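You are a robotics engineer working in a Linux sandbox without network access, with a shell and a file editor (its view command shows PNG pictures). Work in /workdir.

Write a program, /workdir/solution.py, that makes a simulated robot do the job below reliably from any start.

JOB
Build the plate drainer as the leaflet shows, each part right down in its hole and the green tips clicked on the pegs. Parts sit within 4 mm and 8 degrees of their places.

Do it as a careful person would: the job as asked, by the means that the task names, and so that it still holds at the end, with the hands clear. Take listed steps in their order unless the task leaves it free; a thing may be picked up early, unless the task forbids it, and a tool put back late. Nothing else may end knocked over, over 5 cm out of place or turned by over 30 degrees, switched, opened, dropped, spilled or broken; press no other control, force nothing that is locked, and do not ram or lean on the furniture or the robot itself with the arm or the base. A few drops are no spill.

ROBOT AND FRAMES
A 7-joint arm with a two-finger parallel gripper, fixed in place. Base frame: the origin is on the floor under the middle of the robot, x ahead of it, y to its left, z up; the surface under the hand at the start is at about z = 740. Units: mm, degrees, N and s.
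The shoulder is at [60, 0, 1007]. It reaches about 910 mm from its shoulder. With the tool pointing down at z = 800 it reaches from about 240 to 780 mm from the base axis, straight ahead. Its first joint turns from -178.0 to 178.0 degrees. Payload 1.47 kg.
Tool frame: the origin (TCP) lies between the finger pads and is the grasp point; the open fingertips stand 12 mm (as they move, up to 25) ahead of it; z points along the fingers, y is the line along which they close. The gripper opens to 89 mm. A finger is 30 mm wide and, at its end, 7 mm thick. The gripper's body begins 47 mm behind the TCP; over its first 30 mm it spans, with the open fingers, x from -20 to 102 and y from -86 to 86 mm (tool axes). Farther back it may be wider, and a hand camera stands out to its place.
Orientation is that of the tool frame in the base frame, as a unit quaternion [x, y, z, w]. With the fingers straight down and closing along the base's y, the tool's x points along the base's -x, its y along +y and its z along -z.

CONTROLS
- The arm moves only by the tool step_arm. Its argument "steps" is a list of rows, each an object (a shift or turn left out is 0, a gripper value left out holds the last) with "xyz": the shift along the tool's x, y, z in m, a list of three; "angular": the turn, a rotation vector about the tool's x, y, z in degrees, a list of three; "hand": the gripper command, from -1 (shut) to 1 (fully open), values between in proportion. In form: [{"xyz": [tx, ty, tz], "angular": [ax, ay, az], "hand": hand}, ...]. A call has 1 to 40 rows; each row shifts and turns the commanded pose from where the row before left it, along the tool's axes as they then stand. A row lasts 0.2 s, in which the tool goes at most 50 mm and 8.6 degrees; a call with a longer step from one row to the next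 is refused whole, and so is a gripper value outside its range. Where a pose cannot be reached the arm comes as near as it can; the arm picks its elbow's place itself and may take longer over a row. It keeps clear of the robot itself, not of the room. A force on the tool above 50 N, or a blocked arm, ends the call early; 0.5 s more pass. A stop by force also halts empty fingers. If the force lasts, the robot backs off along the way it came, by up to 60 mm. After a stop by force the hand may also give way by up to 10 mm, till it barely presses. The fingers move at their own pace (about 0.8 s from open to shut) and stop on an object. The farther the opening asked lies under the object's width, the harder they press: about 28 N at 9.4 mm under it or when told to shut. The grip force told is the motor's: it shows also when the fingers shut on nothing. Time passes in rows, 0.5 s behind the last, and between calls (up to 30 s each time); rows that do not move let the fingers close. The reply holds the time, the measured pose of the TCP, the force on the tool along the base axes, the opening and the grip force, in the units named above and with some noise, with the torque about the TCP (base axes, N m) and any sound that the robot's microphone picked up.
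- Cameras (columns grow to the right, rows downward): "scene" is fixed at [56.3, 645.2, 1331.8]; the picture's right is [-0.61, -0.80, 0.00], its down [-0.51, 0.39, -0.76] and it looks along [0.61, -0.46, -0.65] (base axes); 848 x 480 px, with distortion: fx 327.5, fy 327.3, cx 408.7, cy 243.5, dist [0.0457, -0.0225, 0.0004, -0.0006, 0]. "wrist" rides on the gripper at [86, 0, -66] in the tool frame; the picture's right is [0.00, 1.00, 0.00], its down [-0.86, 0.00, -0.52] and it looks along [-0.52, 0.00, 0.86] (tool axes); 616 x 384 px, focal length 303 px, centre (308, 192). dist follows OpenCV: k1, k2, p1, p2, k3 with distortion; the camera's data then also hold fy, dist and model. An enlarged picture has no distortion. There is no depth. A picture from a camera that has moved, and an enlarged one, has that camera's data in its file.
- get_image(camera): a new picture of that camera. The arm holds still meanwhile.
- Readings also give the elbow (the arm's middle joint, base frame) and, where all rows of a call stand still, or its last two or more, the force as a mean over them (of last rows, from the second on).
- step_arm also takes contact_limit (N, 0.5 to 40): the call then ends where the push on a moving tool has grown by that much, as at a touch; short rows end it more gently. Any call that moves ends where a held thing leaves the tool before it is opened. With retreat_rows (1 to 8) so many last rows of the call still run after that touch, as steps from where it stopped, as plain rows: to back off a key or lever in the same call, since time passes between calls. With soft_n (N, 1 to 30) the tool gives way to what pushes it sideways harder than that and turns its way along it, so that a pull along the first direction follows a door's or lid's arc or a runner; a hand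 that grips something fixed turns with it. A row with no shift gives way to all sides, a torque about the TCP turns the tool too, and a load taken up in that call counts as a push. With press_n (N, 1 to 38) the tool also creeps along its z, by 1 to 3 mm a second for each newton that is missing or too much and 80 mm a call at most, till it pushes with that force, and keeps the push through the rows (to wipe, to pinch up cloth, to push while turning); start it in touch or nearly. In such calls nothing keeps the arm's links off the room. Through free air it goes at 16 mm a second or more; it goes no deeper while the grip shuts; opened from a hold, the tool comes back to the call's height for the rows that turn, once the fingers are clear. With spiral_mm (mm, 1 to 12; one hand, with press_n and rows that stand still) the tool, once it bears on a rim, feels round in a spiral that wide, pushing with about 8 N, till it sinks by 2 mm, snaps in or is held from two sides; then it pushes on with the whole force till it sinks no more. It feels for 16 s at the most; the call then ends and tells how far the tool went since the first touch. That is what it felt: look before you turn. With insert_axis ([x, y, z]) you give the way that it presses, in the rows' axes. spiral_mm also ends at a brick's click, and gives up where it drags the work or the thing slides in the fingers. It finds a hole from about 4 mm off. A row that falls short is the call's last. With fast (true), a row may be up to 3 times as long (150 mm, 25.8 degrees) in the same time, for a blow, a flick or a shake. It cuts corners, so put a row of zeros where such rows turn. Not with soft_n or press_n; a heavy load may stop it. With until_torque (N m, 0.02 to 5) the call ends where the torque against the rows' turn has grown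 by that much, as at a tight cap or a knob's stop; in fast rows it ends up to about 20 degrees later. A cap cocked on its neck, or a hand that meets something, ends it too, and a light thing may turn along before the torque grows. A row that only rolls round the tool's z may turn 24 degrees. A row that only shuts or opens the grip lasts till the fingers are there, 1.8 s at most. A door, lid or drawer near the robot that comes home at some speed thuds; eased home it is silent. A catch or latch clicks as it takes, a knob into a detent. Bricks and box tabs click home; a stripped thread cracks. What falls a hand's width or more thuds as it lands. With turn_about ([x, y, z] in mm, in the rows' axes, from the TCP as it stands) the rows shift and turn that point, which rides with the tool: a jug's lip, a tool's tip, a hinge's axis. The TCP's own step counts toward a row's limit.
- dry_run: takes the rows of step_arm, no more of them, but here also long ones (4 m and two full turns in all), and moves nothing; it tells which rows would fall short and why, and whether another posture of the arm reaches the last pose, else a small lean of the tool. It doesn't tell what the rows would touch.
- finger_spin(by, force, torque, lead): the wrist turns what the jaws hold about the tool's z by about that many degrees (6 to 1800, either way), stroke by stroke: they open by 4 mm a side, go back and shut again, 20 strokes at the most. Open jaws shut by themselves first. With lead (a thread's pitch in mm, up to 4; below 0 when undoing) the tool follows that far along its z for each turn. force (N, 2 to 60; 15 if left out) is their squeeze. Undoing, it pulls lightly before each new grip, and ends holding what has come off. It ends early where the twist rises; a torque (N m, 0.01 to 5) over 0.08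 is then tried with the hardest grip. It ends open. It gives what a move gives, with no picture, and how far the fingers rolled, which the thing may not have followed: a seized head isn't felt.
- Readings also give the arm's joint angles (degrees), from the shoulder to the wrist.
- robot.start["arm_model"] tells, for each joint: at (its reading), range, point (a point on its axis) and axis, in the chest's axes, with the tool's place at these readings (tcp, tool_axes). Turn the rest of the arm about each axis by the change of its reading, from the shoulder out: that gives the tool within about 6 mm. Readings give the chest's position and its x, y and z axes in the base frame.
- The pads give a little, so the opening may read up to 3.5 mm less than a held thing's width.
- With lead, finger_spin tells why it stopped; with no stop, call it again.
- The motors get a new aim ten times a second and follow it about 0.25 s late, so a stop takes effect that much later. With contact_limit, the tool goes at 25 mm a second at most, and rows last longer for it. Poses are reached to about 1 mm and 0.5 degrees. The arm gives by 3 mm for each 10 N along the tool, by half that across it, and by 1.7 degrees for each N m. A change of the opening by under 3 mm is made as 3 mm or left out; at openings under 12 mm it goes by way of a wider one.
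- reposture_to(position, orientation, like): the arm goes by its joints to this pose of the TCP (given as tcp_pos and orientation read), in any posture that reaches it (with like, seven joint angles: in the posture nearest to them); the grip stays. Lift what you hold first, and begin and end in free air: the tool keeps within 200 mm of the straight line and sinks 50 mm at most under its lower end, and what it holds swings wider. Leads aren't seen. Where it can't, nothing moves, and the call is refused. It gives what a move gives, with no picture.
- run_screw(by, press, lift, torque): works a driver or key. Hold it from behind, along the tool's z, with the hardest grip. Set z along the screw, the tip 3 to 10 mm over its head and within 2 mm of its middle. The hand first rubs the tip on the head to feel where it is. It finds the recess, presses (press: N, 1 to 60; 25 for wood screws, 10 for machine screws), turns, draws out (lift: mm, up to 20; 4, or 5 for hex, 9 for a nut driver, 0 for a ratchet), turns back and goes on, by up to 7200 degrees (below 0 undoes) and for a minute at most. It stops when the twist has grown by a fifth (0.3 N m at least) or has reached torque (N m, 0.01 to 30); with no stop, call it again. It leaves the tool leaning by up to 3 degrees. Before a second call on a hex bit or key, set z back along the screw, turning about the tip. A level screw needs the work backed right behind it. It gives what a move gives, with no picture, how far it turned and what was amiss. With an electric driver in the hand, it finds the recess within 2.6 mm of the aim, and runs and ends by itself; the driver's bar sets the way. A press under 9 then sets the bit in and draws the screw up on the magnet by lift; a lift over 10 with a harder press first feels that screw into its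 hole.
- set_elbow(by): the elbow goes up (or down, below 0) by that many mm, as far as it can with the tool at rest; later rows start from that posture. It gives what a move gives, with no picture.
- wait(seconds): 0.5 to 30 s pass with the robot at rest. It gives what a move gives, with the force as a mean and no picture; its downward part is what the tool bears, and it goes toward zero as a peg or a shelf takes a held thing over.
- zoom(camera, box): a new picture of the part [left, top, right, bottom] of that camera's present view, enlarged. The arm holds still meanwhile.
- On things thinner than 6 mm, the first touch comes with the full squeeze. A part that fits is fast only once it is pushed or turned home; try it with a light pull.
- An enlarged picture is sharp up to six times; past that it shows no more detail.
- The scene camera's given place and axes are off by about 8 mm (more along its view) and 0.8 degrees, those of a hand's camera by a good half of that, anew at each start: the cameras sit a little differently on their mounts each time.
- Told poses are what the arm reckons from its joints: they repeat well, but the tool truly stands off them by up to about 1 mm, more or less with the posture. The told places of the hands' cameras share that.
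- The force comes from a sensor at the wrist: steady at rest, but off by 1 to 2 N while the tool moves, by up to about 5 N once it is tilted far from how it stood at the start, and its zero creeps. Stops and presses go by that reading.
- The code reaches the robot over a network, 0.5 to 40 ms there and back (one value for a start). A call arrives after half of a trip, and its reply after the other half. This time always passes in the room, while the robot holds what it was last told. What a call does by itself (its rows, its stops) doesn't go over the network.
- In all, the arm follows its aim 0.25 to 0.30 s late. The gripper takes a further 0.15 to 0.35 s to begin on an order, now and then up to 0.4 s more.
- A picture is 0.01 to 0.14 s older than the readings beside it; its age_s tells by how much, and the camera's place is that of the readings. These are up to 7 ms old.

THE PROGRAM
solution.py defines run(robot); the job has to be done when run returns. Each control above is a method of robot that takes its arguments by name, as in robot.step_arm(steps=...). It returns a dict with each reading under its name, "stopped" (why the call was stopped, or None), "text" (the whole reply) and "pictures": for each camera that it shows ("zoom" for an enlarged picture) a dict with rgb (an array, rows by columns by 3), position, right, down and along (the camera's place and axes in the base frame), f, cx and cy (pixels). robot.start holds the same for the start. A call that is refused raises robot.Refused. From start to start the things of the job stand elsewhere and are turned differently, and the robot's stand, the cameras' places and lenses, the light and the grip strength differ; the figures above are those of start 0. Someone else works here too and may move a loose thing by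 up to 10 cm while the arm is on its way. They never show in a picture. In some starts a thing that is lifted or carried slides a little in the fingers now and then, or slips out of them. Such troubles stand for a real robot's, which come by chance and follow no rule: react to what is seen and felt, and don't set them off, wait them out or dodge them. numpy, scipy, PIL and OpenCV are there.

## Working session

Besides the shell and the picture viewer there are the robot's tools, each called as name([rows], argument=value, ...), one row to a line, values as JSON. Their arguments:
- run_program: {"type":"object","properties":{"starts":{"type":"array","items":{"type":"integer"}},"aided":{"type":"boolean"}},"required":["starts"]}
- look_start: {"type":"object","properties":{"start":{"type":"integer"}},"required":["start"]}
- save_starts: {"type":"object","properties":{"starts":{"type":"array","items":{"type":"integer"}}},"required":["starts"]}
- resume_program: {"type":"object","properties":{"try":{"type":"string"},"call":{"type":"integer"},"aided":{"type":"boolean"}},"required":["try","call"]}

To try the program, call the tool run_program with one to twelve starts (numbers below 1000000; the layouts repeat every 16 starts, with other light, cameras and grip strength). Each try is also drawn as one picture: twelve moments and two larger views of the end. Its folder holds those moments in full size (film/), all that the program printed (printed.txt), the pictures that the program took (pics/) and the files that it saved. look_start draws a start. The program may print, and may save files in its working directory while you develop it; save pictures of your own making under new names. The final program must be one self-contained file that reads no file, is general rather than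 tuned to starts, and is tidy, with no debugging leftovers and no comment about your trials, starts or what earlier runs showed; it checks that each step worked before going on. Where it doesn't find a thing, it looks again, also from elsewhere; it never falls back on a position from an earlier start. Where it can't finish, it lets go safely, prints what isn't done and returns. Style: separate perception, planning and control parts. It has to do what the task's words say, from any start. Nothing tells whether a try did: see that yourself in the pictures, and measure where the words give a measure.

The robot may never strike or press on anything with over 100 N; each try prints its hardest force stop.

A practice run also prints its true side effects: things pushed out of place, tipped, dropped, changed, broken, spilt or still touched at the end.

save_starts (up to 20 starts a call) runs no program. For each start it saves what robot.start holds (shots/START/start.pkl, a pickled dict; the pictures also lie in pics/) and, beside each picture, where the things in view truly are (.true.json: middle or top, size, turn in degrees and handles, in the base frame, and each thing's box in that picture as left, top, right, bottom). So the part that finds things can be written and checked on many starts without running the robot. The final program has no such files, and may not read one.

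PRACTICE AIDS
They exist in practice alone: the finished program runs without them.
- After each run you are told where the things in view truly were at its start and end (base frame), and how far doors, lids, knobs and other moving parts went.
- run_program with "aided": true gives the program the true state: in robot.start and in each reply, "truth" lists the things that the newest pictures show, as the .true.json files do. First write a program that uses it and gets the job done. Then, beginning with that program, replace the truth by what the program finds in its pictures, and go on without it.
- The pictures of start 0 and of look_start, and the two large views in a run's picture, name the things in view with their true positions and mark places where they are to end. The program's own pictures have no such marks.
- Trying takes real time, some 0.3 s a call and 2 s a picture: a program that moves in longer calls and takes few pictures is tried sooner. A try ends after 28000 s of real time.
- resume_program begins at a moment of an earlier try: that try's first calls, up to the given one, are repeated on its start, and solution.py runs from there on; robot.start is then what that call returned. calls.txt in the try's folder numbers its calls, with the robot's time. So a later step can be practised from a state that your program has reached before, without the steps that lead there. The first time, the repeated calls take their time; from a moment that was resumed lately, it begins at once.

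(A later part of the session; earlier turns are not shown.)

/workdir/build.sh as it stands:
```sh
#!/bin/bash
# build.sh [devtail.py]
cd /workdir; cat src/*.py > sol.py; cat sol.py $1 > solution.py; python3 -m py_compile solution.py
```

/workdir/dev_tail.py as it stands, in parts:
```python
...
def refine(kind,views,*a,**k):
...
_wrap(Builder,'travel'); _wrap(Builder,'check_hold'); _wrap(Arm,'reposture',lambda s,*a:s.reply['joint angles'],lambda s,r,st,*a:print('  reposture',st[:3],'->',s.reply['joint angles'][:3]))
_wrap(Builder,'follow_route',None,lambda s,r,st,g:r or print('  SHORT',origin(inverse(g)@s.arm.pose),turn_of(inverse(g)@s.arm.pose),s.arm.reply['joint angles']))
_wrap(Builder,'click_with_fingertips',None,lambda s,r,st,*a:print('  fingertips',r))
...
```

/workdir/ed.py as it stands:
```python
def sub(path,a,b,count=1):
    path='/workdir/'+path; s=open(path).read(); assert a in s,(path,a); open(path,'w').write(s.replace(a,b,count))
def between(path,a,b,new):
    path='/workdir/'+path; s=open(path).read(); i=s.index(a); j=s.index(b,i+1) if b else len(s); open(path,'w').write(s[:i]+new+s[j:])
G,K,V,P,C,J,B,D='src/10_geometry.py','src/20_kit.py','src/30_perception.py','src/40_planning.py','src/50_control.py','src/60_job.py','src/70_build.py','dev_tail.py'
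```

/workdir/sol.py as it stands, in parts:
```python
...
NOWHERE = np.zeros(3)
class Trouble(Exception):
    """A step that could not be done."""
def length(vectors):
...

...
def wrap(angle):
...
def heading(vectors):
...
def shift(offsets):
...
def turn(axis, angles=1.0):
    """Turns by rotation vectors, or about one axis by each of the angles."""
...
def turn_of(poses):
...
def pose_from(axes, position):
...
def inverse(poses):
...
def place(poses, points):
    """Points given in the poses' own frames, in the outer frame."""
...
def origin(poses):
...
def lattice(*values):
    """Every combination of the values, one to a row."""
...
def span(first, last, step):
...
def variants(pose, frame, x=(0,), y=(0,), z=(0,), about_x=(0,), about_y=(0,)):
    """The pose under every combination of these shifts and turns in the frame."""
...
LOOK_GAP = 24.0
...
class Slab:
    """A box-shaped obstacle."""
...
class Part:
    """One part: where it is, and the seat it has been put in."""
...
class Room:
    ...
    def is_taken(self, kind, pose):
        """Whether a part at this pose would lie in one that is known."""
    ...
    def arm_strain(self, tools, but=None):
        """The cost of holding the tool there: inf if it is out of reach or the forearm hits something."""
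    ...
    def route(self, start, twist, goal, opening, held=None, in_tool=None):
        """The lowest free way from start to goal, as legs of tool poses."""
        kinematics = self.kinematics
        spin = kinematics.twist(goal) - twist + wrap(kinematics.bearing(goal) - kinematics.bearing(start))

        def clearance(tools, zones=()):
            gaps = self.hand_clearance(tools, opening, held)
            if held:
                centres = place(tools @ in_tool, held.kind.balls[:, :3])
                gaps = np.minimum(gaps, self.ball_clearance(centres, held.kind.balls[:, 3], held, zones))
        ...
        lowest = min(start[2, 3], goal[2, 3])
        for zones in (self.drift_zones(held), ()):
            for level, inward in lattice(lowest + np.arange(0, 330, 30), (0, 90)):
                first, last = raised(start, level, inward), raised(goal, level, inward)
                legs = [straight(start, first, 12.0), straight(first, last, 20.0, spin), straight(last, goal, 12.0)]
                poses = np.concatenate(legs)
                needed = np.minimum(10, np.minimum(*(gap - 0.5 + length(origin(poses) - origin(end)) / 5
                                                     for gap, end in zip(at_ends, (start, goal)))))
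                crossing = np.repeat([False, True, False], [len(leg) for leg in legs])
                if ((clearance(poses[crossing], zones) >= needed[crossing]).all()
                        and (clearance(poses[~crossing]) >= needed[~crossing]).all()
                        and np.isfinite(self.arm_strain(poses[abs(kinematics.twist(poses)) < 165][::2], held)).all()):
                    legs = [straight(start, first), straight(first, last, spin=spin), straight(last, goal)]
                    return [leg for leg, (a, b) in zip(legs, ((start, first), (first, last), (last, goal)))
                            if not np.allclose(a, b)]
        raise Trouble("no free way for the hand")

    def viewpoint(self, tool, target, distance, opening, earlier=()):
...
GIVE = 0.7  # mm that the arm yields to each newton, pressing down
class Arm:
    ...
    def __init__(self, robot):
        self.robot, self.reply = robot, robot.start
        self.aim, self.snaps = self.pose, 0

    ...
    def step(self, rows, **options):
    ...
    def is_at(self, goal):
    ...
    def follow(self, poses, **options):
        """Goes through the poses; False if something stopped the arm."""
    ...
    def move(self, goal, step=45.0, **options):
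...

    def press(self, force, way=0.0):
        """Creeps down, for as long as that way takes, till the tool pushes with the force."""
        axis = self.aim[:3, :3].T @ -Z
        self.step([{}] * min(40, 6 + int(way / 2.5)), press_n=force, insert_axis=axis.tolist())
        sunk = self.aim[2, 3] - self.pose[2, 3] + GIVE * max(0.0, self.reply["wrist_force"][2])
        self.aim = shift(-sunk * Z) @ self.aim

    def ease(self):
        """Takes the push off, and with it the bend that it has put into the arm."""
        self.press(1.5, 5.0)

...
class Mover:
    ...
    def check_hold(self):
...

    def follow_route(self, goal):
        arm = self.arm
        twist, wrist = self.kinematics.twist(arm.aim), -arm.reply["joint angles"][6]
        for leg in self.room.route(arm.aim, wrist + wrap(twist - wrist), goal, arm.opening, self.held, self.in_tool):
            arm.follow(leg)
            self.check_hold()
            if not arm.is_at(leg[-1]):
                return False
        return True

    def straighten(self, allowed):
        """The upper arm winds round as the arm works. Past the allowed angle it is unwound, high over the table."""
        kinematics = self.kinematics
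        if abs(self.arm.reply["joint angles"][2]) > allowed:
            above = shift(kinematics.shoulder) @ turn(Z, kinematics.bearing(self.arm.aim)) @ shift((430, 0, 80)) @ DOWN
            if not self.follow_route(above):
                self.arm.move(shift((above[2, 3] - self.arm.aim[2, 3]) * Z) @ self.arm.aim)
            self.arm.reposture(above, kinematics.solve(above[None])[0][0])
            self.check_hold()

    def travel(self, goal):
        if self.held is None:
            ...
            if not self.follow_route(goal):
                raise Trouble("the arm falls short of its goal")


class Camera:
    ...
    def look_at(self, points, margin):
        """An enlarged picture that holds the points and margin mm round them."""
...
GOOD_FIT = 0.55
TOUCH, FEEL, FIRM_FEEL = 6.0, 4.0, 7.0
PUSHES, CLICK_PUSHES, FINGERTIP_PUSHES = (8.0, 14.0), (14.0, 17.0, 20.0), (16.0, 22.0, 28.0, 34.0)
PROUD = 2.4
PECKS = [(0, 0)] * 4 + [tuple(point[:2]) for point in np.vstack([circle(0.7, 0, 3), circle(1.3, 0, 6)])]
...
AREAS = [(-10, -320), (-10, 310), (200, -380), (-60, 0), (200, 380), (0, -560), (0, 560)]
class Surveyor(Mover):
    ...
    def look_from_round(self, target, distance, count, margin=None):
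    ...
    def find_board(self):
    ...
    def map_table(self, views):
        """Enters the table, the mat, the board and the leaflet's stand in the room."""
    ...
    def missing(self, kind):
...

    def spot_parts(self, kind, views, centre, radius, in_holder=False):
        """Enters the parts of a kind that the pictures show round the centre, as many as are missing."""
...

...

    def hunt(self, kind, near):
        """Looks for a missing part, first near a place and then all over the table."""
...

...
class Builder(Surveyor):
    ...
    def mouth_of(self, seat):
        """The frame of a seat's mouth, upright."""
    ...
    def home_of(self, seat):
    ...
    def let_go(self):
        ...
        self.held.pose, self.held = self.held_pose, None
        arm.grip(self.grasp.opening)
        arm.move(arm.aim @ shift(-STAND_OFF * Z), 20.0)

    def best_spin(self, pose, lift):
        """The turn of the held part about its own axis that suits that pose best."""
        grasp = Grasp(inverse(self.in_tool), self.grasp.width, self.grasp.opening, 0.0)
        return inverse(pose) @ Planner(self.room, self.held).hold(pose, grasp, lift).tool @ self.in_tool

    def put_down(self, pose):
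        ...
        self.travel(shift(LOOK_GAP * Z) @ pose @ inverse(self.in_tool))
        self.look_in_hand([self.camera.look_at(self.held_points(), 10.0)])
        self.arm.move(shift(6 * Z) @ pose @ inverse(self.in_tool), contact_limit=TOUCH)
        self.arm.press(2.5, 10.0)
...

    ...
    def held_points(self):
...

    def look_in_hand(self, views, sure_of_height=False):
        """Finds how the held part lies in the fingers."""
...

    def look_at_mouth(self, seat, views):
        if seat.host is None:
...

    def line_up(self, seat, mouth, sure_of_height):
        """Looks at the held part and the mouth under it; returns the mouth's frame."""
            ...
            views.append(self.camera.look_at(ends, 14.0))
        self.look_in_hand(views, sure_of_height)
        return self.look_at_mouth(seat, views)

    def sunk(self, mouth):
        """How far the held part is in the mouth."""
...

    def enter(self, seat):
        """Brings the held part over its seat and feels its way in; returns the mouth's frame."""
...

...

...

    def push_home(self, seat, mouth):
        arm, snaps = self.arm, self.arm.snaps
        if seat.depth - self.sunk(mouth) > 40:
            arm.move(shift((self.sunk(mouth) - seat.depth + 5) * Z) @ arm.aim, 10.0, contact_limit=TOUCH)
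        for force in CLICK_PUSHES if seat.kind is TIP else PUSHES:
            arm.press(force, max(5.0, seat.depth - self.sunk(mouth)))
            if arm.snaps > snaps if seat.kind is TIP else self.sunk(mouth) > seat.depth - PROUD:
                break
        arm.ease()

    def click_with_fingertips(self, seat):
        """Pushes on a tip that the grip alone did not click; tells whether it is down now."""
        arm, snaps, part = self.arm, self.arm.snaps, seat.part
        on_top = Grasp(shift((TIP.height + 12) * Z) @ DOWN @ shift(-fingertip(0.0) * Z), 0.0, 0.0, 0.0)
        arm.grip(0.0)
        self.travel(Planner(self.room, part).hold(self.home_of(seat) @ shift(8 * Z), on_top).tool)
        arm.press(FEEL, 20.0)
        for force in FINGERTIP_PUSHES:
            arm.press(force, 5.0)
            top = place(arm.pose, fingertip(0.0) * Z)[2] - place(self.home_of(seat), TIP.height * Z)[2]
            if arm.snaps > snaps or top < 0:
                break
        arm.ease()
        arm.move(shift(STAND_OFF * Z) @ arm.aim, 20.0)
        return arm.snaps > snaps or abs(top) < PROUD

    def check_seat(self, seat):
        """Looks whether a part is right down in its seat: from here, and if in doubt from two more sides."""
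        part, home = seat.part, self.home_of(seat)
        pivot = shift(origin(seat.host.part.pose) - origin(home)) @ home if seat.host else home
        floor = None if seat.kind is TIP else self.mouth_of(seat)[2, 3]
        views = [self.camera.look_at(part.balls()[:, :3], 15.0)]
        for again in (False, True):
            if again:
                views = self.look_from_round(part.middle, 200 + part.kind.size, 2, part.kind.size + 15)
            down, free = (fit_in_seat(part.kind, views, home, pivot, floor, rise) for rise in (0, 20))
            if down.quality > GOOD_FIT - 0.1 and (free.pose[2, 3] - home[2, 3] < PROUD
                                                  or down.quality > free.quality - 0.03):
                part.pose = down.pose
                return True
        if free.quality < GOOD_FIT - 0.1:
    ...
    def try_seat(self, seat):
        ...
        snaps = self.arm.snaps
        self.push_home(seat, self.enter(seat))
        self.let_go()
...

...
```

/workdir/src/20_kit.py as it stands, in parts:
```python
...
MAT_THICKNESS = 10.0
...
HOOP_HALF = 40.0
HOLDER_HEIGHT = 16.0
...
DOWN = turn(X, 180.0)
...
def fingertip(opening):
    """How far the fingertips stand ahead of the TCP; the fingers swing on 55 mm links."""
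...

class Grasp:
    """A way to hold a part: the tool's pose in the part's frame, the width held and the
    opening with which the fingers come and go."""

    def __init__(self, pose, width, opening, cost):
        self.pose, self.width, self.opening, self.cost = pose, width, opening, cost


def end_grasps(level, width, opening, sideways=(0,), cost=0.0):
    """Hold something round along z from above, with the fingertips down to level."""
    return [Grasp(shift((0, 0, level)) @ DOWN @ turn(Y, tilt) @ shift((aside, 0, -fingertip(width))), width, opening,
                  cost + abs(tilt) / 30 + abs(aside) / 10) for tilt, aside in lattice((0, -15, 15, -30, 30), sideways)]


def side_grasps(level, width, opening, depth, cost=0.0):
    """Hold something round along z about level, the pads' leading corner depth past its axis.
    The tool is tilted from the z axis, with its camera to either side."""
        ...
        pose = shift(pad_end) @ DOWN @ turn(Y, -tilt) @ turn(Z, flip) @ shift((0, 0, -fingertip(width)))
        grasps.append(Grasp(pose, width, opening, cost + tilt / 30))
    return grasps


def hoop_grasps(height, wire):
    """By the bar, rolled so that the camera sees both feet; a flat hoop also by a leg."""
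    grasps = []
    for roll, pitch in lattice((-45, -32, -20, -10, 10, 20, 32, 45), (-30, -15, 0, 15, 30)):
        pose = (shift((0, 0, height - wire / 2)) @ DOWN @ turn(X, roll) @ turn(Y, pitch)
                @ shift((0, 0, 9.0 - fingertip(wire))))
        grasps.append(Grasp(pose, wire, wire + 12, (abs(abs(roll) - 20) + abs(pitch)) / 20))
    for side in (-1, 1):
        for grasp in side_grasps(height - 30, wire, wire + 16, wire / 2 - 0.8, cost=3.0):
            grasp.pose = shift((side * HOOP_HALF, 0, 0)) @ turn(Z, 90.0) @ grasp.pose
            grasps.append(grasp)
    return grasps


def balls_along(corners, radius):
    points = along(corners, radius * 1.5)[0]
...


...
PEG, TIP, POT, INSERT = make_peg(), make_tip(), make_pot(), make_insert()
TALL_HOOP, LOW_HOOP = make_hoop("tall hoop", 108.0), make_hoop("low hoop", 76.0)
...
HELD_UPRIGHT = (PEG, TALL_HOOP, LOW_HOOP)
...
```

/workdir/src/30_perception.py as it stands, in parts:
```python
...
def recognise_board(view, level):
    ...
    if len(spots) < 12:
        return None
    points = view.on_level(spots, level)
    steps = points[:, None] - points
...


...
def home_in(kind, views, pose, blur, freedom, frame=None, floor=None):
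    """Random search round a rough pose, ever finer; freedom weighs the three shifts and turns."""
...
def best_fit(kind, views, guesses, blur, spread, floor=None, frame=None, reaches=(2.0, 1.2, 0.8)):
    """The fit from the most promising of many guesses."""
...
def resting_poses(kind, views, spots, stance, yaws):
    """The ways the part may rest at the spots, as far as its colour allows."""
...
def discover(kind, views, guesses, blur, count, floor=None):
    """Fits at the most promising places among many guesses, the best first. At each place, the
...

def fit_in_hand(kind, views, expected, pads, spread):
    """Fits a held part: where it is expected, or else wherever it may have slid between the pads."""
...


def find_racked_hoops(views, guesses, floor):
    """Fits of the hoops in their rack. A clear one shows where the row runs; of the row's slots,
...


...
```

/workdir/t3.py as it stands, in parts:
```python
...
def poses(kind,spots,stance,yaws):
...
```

```bash
cd /workdir && python3 - <<'E'
from ed import *
# grasps know the rod that they hold
between(K,'class Grasp:','def end_grasps(','''class Grasp:
    """A way to hold a part: the tool's pose in the part's frame, the width held and the opening
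    with which the fingers come and go. The pads bear about a point on a rod of the part."""

    def __init__(self, pose, width, opening, cost=0.0, point=NOWHERE, rod=Z):
        self.pose, self.width, self.opening, self.cost = pose, width, opening, cost
        self.point, self.rod = point, rod


''')
between(K,'def end_grasps(','def side_grasps(','''def end_grasps(level, width, opening, sideways=(0,), cost=0.0):
    """Hold something round along z from above, with the fingertips down to level."""
    return [Grasp(shift(level * Z) @ DOWN @ turn(Y, tilt) @ shift((aside, 0, -fingertip(width))), width, opening,
                  cost + abs(tilt) / 30 + abs(aside) / 10, (level + 10) * Z)
            for tilt, aside in lattice((0, -15, 15, -30, 30), sideways)]


''')
sub(K,'grasps.append(Grasp(pose, width, opening, cost + tilt / 30))','grasps.append(Grasp(pose, width, opening, cost + tilt / 30, level * Z))')
between(K,'def hoop_grasps(','def balls_along(','''def hoop_grasps(height, wire):
    """By the bar, best rolled so that the camera sees both feet; a flat hoop also by a leg."""
    grasps, bar = [], (height - wire / 2) * Z
    for roll, cost in ((10, 2.5), (20, 0.0), (32, 0.5), (45, 1.2)):
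        for side, pitch in lattice((-1, 1), (-30, -15, 0, 15, 30)):
            pose = shift(bar) @ DOWN @ turn(X, side * roll) @ turn(Y, pitch) @ shift((9.0 - fingertip(wire)) * Z)
            grasps.append(Grasp(pose, wire, wire + 12, cost + abs(pitch) / 20, bar, X))
    for side in (-1, 1):
        leg = shift(side * HOOP_HALF * X)
        grasps += [Grasp(leg @ turn(Z, 90.0) @ grasp.pose, wire, grasp.opening, grasp.cost, place(leg, grasp.point))
                   for grasp in side_grasps(height - 30, wire, wire + 16, wire / 2 - 0.8, cost=3.0)]
    return grasps


''')
between(V,'def fit_in_hand(','def find_racked_hoops(','''def fit_in_hand(kind, views, expected, pads, doubt):
    """Fits a held part: where it is expected, its height doubted by so many mm, or else wherever it may have
    slid. The pads' frame has x along the rod held and y across the pads, which leave it no play about z."""
    shifts = np.where(abs(pads[2, :3]) > 0.7, doubt, (2.0, 0.8, 2.0))
    turns = np.array([0.01 if kind.round else 4, 3, 0.4 if kind in HELD_UPRIGHT else 1.5])
    rough = home_in(kind, views, expected, 2.5, np.minimum(1, np.r_[shifts / 2, turns / 3]), pads)
    fit = max((refine(kind, views, pose, np.r_[shifts, turns], pads, expected) for pose in (expected, rough)),
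              key=lambda fit: fit.quality)
    if fit.quality < 0.8:
        guesses = variants(expected, pads, x=span(-12, 12, 3), z=span(-12, 12, 3), about_y=span(-21, 21, 3),
                           about_x=[0] if kind.round else span(-18, 18, 3))
        slid = best_fit(kind, views, guesses, 2.5, (4, 0.8, 4, *(turns * (1, 2, 1))), frame=pads)
        fit = slid if slid.quality > fit.quality + 0.1 else fit
    return fit


''')
# planning
sub(P,'''                crossing = np.repeat([False, True, False], [len(leg) for leg in legs])
''','''                crossing = np.repeat([False, True, False], [len(leg) for leg in legs])
                ahead = (length(origin(poses) - origin(start)) > 70) & (abs(kinematics.twist(poses)) < 165)
''')
sub(P,'self.arm_strain(poses[abs(kinematics.twist(poses)) < 165][::2], held)','self.arm_strain(np.r_[poses[ahead][::2], [goal]], held)')
sub(P,'''        raise Trouble("no free way for the hand")
''','''        return None
''')
sub(P,'"""The lowest free way from start to goal, as legs of tool poses."""','"""The lowest free way from start to goal, as legs of tool poses; or None."""')
# control
sub(C,'self.aim, self.snaps = self.pose, 0','self.aim, self.snaps, self.unloaded = self.pose, 0, 0.0')
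between(C,'    def press(','    def ease(','''    def tare(self):
        self.unloaded = self.reply["wrist_force"][2]

    def press(self, force, way):
        """Creeps down till the tool pushes with the force or has gone at least that way."""
        level, axis = self.pose[2, 3], self.aim[:3, :3].T @ -Z
        for _ in range(4):
            free = self.step([{}] * min(40, 5 + int(way / 2.5)), insert_axis=axis.tolist(),
                             press_n=float(np.clip(force + self.unloaded, 1, 38)))
            push = self.reply["wrist_force"][2] - self.unloaded
            if not free or push > 0.75 * force or level - self.pose[2, 3] > way:
                break
        self.aim = shift((self.pose[2, 3] - GIVE * max(0.0, push) - self.aim[2, 3]) * Z) @ self.aim

''')
between(C,'    def follow_route(','    def straighten(','''    def follow_route(self, goal):
        arm = self.arm
        twist, wrist = self.kinematics.twist(arm.aim), -arm.reply["joint angles"][6]
        legs = self.room.route(arm.aim, wrist + wrap(twist - wrist), goal, arm.opening, self.held, self.in_tool)
        for leg in legs or ():
            arm.follow(leg)
            self.check_hold()
            if not arm.is_at(leg[-1]):
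                return False
        return legs is not None

''')
sub(C,'"the arm falls short of its goal"','"the hand finds no way to its goal"')
# survey
between(J,'    def spot_parts(','    def hunt(','''    def enter(self, fits):
        """Enters the parts of these fits in the room, as far as they are sound and such parts are missing."""
        for fit in fits:
            if (self.missing(fit.kind) and fit.quality > GOOD_FIT and fit.views >= 2
                    and not self.room.is_taken(fit.kind, fit.pose)):
                self.room.parts.append(Part(fit.kind, fit.pose))

    def spot_parts(self, kind, views, centre, radius, in_holder=False):
        """Looks for the parts of a kind in the pictures, round the centre."""
        room = self.room
        blur = 6.0 if kind is POT else 3.0
        spots = room.spots(centre, radius, 2 * blur)
        square = heading(room.board[:3, 0]) + np.array([0, 90])
        guesses = resting_poses(kind, views, spots, kind.standing, [0] if kind.round else square)
        floor = room.table_level + MAT_THICKNESS + HOLDER_HEIGHT if in_holder else None
        if not in_holder:
            guesses = np.r_[guesses, resting_poses(kind, views, spots, kind.lying, np.arange(0, 360, 15))]
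        if in_holder and kind is LOW_HOOP:
            self.enter(find_racked_hoops(views, guesses, floor))
        else:
            self.enter(discover(kind, views, guesses, blur, 2 * self.missing(kind) + 2, floor))

    def survey(self):
        room = self.room
        self.map_table(self.find_board())
        seen = {}
        for kind in (PEG, INSERT, POT, TIP, LOW_HOOP):
            for area in AREAS if kind.round else AREAS[1::-1] + AREAS[2:]:
                if self.missing(kind):
                    centre = place(room.board, (*area, 0))
                    if area not in seen:
                        seen[area] = self.look_from_round(centre, 380, 3)
                    self.spot_parts(kind, seen[area], centre, 300 if kind.round else 170, kind in HELD_UPRIGHT)
        # Now that it is known what stands on the table, the hand may go down between.
        del room.fixtures[0]
        for part in room.parts:
            if part.in_holder:
                half = abs(part.kind.feet).max(0)[:2] + (11 if part.kind.round else 17)
                foot = shift(origin(part.pose)) @ turn(Z, heading(part.pose[:3, 0]))
                room.fixtures.append(Slab(foot, (*-half, 0), (*half, HOLDER_HEIGHT)))

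''')
between(B,'    def look_in_hand(','    def look_at_mouth(','''    def look_in_hand(self, views, doubt=1.0):
        """Finds how the held part lies in the fingers."""
        tool, pose = self.arm.pose, self.held_pose
        rod, across = pose[:3, :3] @ self.grasp.rod, tool[:3, 1]
        pads = pose_from([rod, across, np.cross(rod, across)], place(pose, self.grasp.point))
        fit = fit_in_hand(self.held.kind, views, pose, pads, doubt)
        self.in_tool = inverse(tool) @ fit.pose
        return fit

''')
sub(B,'def line_up(self, seat, mouth, sure_of_height):','def line_up(self, seat, mouth, doubt):')
sub(B,'self.look_in_hand(views, sure_of_height)','self.look_in_hand(views, doubt)')
sub(B,"self.grasp.opening, 0.0)","self.grasp.opening)")
sub(B,"shift(-fingertip(0.0) * Z), 0.0, 0.0, 0.0)","shift(-fingertip(0.0) * Z), 0.0, 0.0)")
sub(B,'''        self.look_in_hand([self.camera.look_at(self.held_points(), 10.0)])
''','''        self.arm.tare()
        self.look_in_hand([self.camera.look_at(self.held_points(), 10.0)])
''')
sub(B,'''        arm.press(FEEL, 20.0)
''','''        arm.tare()
        arm.press(FEEL, 30.0)
''')
between(B,'    def enter(','    def click_with_fingertips(','''    def push_home(self, seat, mouth):
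        """Pushes a part that has entered its seat right down; False if it sticks near the mouth."""
        arm, snaps = self.arm, self.arm.snaps
        if seat.depth - self.sunk(mouth) > 40:
            arm.move(shift((self.sunk(mouth) - seat.depth + 5) * Z) @ arm.aim, 10.0, contact_limit=TOUCH)
        for force in CLICK_PUSHES if seat.kind is TIP else PUSHES:
            arm.press(force, seat.depth - self.sunk(mouth) + 3)
            if arm.snaps > snaps if seat.kind is TIP else self.sunk(mouth) > seat.depth - PROUD:
                break
        arm.ease()
        return arm.snaps > snaps or self.sunk(mouth) > 0.55 * seat.depth

    def insert(self, seat):
        """Brings the held part over its seat and feels its way in."""
        arm, mouth, doubt = self.arm, self.mouth_of(seat), 1.0
        spin = self.best_spin(self.home_of(seat), seat.depth + LOOK_GAP)

        def tool_at(*offset):
            return mouth @ shift(offset) @ spin @ inverse(self.in_tool)

        self.travel(tool_at(0, 0, LOOK_GAP))
        arm.tare()
        for attempt, aside in enumerate(PECKS):
            if attempt % 3 == 1 or not attempt:
                if attempt:
                    arm.move(tool_at(0, 0, LOOK_GAP))
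                self.check_hold()
                mouth = self.line_up(seat, mouth, doubt)
                arm.move(tool_at(*aside, 10))
            arm.move(tool_at(*aside, 5))
            arm.move(tool_at(*aside, 2.5))
            arm.press(FIRM_FEEL if seat.kind is TIP else FEEL, 8.0)
            self.check_hold()
            if self.sunk(mouth) > 3.5 and self.push_home(seat, mouth):
                return
            if seat.host is None and self.sunk(mouth) < 6:
                # It stands on the board, which tells how far it sticks out of the fingers.
                self.in_tool, doubt = inverse(arm.pose) @ shift(self.sunk(mouth) * Z) @ self.held_pose, 0.3
            arm.move(shift((6 + max(0.0, self.sunk(mouth))) * Z) @ arm.pose)
        raise Trouble(f"{seat.name} does not go in")

''')
sub(B,'self.push_home(seat, self.enter(seat))','self.insert(seat)')
sub(C,'min(40, 5 + int(way / 2.5))','int(np.clip(5 + way / 2.5, 6, 40))')
sub(D,"print('  SHORT',origin(inverse(g)@s.arm.pose),turn_of(inverse(g)@s.arm.pose),s.arm.reply['joint angles']))","print('  SHORT',origin(inverse(g)@s.arm.pose).round(),turn_of(inverse(g)@s.arm.pose).round(),s.arm.reply['joint angles']))")
E
./build.sh dev_tail.py
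```

```text
(no output)
```

run_program(starts=[11,12,13,14])

```text
start 11: the program ran to its end; ended at 697 s after 442 calls; force stops 0; side effects: none; picture: runs/017_start11/film.png
truly, at the start (base frame, mm): tall plate hoop middle [164.0, 671.0, 804.0], turned -45.0 degrees; tall plate hoop middle [210.0, 624.0, 804.0], turned -45.0 degrees; tall plate hoop middle [234.0, 601.0, 804.0], turned -45.0 degrees; tall plate hoop middle [280.0, 554.0, 804.0], turned -45.0 degrees; low saucer hoop middle [190.0, 645.0, 788.0], turned -45.0 degrees; low saucer hoop middle [260.0, 575.0, 788.0], turned -45.0 degrees; low saucer hoop middle [306.0, 528.0, 788.0], turned -45.0 degrees; glass peg middle [583.0, 187.0, 807.0], turned -45.0 degrees; glass peg middle [623.0, 148.0, 807.0], turned -45.0 degrees; glass peg middle [663.0, 108.0, 807.0], turned -45.0 degrees; glass peg middle [702.0, 69.0, 807.0], turned -45.0 degrees; cutlery pot middle [634.0, 252.0, 797.0], turned -133.0 degrees; pot drain insert middle [730.0, 158.0, 809.0], turned 161.0 degrees; peg tip middle [427.0, 123.0, 749.0], turned -47.0 degrees; peg tip middle [547.0, 49.0, 761.0], turned 67.0 degrees; peg tip middle [622.0, 29.0, 761.0], turned 133.0 degrees
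truly, at the end (base frame, mm): tall plate hoop middle [396.0, 396.0, 812.0], turned -45.0 degrees; tall plate hoop middle [377.0, 414.0, 812.0], turned -45.0 degrees; tall plate hoop middle [352.0, 441.0, 812.0], turned -45.0 degrees; tall plate hoop middle [333.0, 460.0, 812.0], turned -45.0 degrees; low saucer hoop middle [461.0, 332.0, 796.0], turned -45.0 degrees; low saucer hoop middle [439.0, 354.0, 796.0], turned -45.0 degrees; low saucer hoop middle [418.0, 375.0, 796.0], turned 135.0 degrees; glass peg middle [426.0, 519.0, 815.0], turned 174.0 degrees; glass peg middle [483.0, 462.0, 815.0], turned 136.0 degrees; glass peg middle [539.0, 406.0, 815.0], turned 174.0 degrees; glass peg middle [596.0, 348.0, 815.0], turned 156.0 degrees; cutlery pot middle [516.0, 276.0, 805.0], turned -135.0 degrees; pot drain insert middle [515.0, 275.0, 821.0], turned 177.0 degrees; peg tip middle [596.0, 348.0, 872.0], turned 120.0 degrees; peg tip middle [426.0, 519.0, 872.0], turned 144.0 degrees; peg tip middle [483.0, 462.0, 872.0], turned -179.0 degrees
 insert {'press 4 ': 16, 'press 7 ': 4, 'check q': 34, 'snap': 4, 'reposture': 2}
cpu 60 calls 442

start 12: the program ran to its end; ended at 674 s after 436 calls; force stops 0; side effects: none; picture: runs/017_start12/film.png
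truly, at the start (base frame, mm): tall plate hoop middle [490.0, 558.0, 804.0], turned -90.0 degrees; tall plate hoop middle [490.0, 492.0, 804.0], turned -90.0 degrees; tall plate hoop middle [490.0, 459.0, 804.0], turned -90.0 degrees; tall plate hoop middle [490.0, 393.0, 804.0], turned -90.0 degrees; low saucer hoop middle [490.0, 522.0, 788.0], turned -90.0 degrees; low saucer hoop middle [490.0, 423.0, 788.0], turned -90.0 degrees; low saucer hoop middle [490.0, 357.0, 788.0], turned -90.0 degrees; glass peg middle [445.0, -80.0, 807.0], turned -90.0 degrees; glass peg middle [445.0, -136.0, 807.0], turned -90.0 degrees; glass peg middle [445.0, -192.0, 807.0], turned -90.0 degrees; glass peg middle [445.0, -248.0, 807.0], turned -90.0 degrees; cutlery pot middle [574.0, -86.0, 797.0], turned -73.0 degrees; pot drain insert middle [528.0, -221.0, 809.0], turned -179.0 degrees; peg tip middle [392.0, -118.0, 761.0], turned 93.0 degrees; peg tip middle [408.0, -163.0, 761.0], turned 163.0 degrees; peg tip middle [352.0, -198.0, 761.0], turned -153.0 degrees
truly, at the end (base frame, mm): tall plate hoop middle [460.0, 204.0, 812.0], turned -90.0 degrees; tall plate hoop middle [460.0, 233.0, 812.0], turned -90.0 degrees; tall plate hoop middle [461.0, 260.0, 812.0], turned -90.0 degrees; tall plate hoop middle [460.0, 294.0, 812.0], turned -90.0 degrees; low saucer hoop middle [461.0, 110.0, 796.0], turned -90.0 degrees; low saucer hoop middle [461.0, 140.0, 796.0], turned -90.0 degrees; low saucer hoop middle [460.0, 170.0, 796.0], turned 90.0 degrees; glass peg middle [568.0, 265.0, 815.0], turned 164.0 degrees; glass peg middle [568.0, 184.0, 815.0], turned -161.0 degrees; glass peg middle [568.0, 104.0, 815.0], turned 49.0 degrees; glass peg middle [568.0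, 25.0, 815.0], turned -64.0 degrees; cutlery pot middle [460.0, 30.0, 805.0], turned -61.0 degrees; pot drain insert middle [459.0, 30.0, 821.0], turned -149.0 degrees; peg tip middle [568.0, 265.0, 872.0], turned 134.0 degrees; peg tip middle [568.0, 185.0, 872.0], turned 76.0 degrees; peg tip middle [568.0, 105.0, 872.0], turned 45.0 degrees
 insert {'relocate': 1, 'press 4 ': 14, 'press 7 ': 4, 'check q': 38, 'snap': 4, 'reposture': 1}
cpu 47 calls 436

start 13: the program ran to its end; ended at 780 s after 467 calls; force stops 0; side effects: none; picture: runs/017_start13/film.png
truly, at the start (base frame, mm): tall plate hoop middle [490.0, 559.0, 804.0], turned -90.0 degrees; tall plate hoop middle [490.0, 493.0, 804.0], turned -90.0 degrees; tall plate hoop middle [490.0, 460.0, 804.0], turned -90.0 degrees; tall plate hoop middle [490.0, 394.0, 804.0], turned -90.0 degrees; low saucer hoop middle [490.0, 522.0, 788.0], turned -90.0 degrees; low saucer hoop middle [490.0, 423.0, 788.0], turned -90.0 degrees; low saucer hoop middle [490.0, 357.0, 788.0], turned -90.0 degrees; glass peg middle [445.0, -80.0, 807.0], turned -90.0 degrees; glass peg middle [445.0, -136.0, 807.0], turned -90.0 degrees; glass peg middle [445.0, -192.0, 807.0], turned -90.0 degrees; glass peg middle [445.0, -248.0, 807.0], turned -90.0 degrees; cutlery pot middle [636.0, -194.0, 797.0], turned -93.0 degrees; pot drain insert middle [596.0, -72.0, 809.0], turned 63.0 degrees; peg tip middle [294.0, -21.0, 749.0], turned -87.0 degrees; peg tip middle [305.0, -122.0, 751.0], turned -166.0 degrees; peg tip middle [332.0, -215.0, 761.0], turned 89.0 degrees
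truly, at the end (base frame, mm): tall plate hoop middle [461.0, 200.0, 812.0], turned -90.0 degrees; tall plate hoop middle [461.0, 230.0, 812.0], turned -90.0 degrees; tall plate hoop middle [461.0, 264.0, 812.0], turned -90.0 degrees; tall plate hoop middle [461.0, 294.0, 812.0], turned -90.0 degrees; low saucer hoop middle [461.0, 112.0, 796.0], turned -90.0 degrees; low saucer hoop middle [461.0, 140.0, 796.0], turned -90.0 degrees; low saucer hoop middle [460.0, 170.0, 796.0], turned 90.0 degrees; glass peg middle [568.0, 266.0, 815.0], turned -137.0 degrees; glass peg middle [568.0, 186.0, 815.0], turned -45.0 degrees; glass peg middle [568.0, 105.0, 815.0], turned -50.0 degrees; glass peg middle [568.0, 26.0, 815.0], turned -62.0 degrees; cutlery pot middle [460.0, 30.0, 805.0], turned -73.0 degrees; pot drain insert middle [460.0, 31.0, 821.0], turned -90.0 degrees; peg tip middle [568.0, 26.0, 871.0], turned 152.0 degrees; peg tip middle [568.0, 266.0, 872.0], turned -78.0 degrees; peg tip middle [568.0, 186.0, 872.0], turned 0.0 degrees
 insert {'relocate': 1, 'press 4 ': 14, 'press 7 ': 4, 'check q': 36, 'snap': 4, 'reposture': 2}
cpu 116 calls 467

start 14: the program ran to its end; ended at 303 s after 217 calls; force stops 0; side effects: drainer tip0 is still touched; picture: runs/017_start14/film.png
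truly, at the start (base frame, mm): tall plate hoop middle [22.0, 671.0, 804.0], turned -45.0 degrees; tall plate hoop middle [69.0, 624.0, 804.0], turned -45.0 degrees; tall plate hoop middle [92.0, 601.0, 804.0], turned -45.0 degrees; tall plate hoop middle [139.0, 554.0, 804.0], turned -45.0 degrees; low saucer hoop middle [48.0, 645.0, 788.0], turned -45.0 degrees; low saucer hoop middle [118.0, 575.0, 788.0], turned -45.0 degrees; low saucer hoop middle [165.0, 528.0, 788.0], turned -45.0 degrees; glass peg middle [442.0, 187.0, 807.0], turned -45.0 degrees; glass peg middle [482.0, 148.0, 807.0], turned -45.0 degrees; glass peg middle [521.0, 108.0, 807.0], turned -45.0 degrees; glass peg middle [561.0, 69.0, 807.0], turned -45.0 degrees; cutlery pot middle [564.0, 311.0, 797.0], turned -128.0 degrees; pot drain insert middle [633.0, 217.0, 809.0], turned -72.0 degrees; peg tip middle [351.0, 175.0, 761.0], turned -51.0 degrees; peg tip middle [386.0, 71.0, 761.0], turned -140.0 degrees; peg tip middle [482.0, 100.0, 761.0], turned 120.0 degrees
truly, at the end (base frame, mm): tall plate hoop middle [20.0, 673.0, 804.0], turned -45.0 degrees; tall plate hoop middle [67.0, 626.0, 804.0], turned -45.0 degrees; tall plate hoop middle [90.0, 603.0, 804.0], turned -45.0 degrees; tall plate hoop middle [137.0, 556.0, 804.0], turned -45.0 degrees; low saucer hoop middle [48.0, 645.0, 788.0], turned -45.0 degrees; low saucer hoop middle [118.0, 575.0, 788.0], turned -45.0 degrees; low saucer hoop middle [165.0, 528.0, 788.0], turned -45.0 degrees; glass peg middle [270.0, 513.0, 839.0], turned -150.0 degrees; glass peg middle [341.0, 462.0, 815.0], turned -41.0 degrees; glass peg middle [397.0, 405.0, 815.0], turned 30.0 degrees; glass peg middle [454.0, 348.0, 815.0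], turned -125.0 degrees; cutlery pot middle [564.0, 311.0, 797.0], turned -128.0 degrees; pot drain insert middle [633.0, 217.0, 809.0], turned -72.0 degrees; peg tip middle [276.0, 513.0, 895.0], turned 63.0 degrees; peg tip middle [386.0, 71.0, 761.0], turned -140.0 degrees; peg tip middle [482.0, 100.0, 761.0], turned 120.0 degrees
Traceback (most recent call last): <run_path>.Trouble: tip 1 does not go in   tip 1 {'press 4 ': 4, 'press 7 ': 14, 'check q': 12, 'snap': 1}
cpu 25 calls 217
```

```bash
cd /workdir && ls runs && wc -l src/*.py dev_tail.py
```

```text
002_start0
003_start0
004_start0
005_start0
006_start0
007_start0
007_start1
007_start2
007_start3
008_start0
008_start1
008_start2
008_start3
008_start4
008_start5
008_start6
008_start7
009_start7
010_start7
011_start7
012_start7
013_start7
014_start0
014_start8
015_start0
016_start0
016_start10
016_start8
016_start9
017_start11
017_start12
017_start13
017_start14
  204 src/10_geometry.py
  222 src/20_kit.py
  441 src/30_perception.py
  329 src/40_planning.py
  166 src/50_control.py
  169 src/60_job.py
  227 src/70_build.py
  108 dev_tail.py
 1866 total
```

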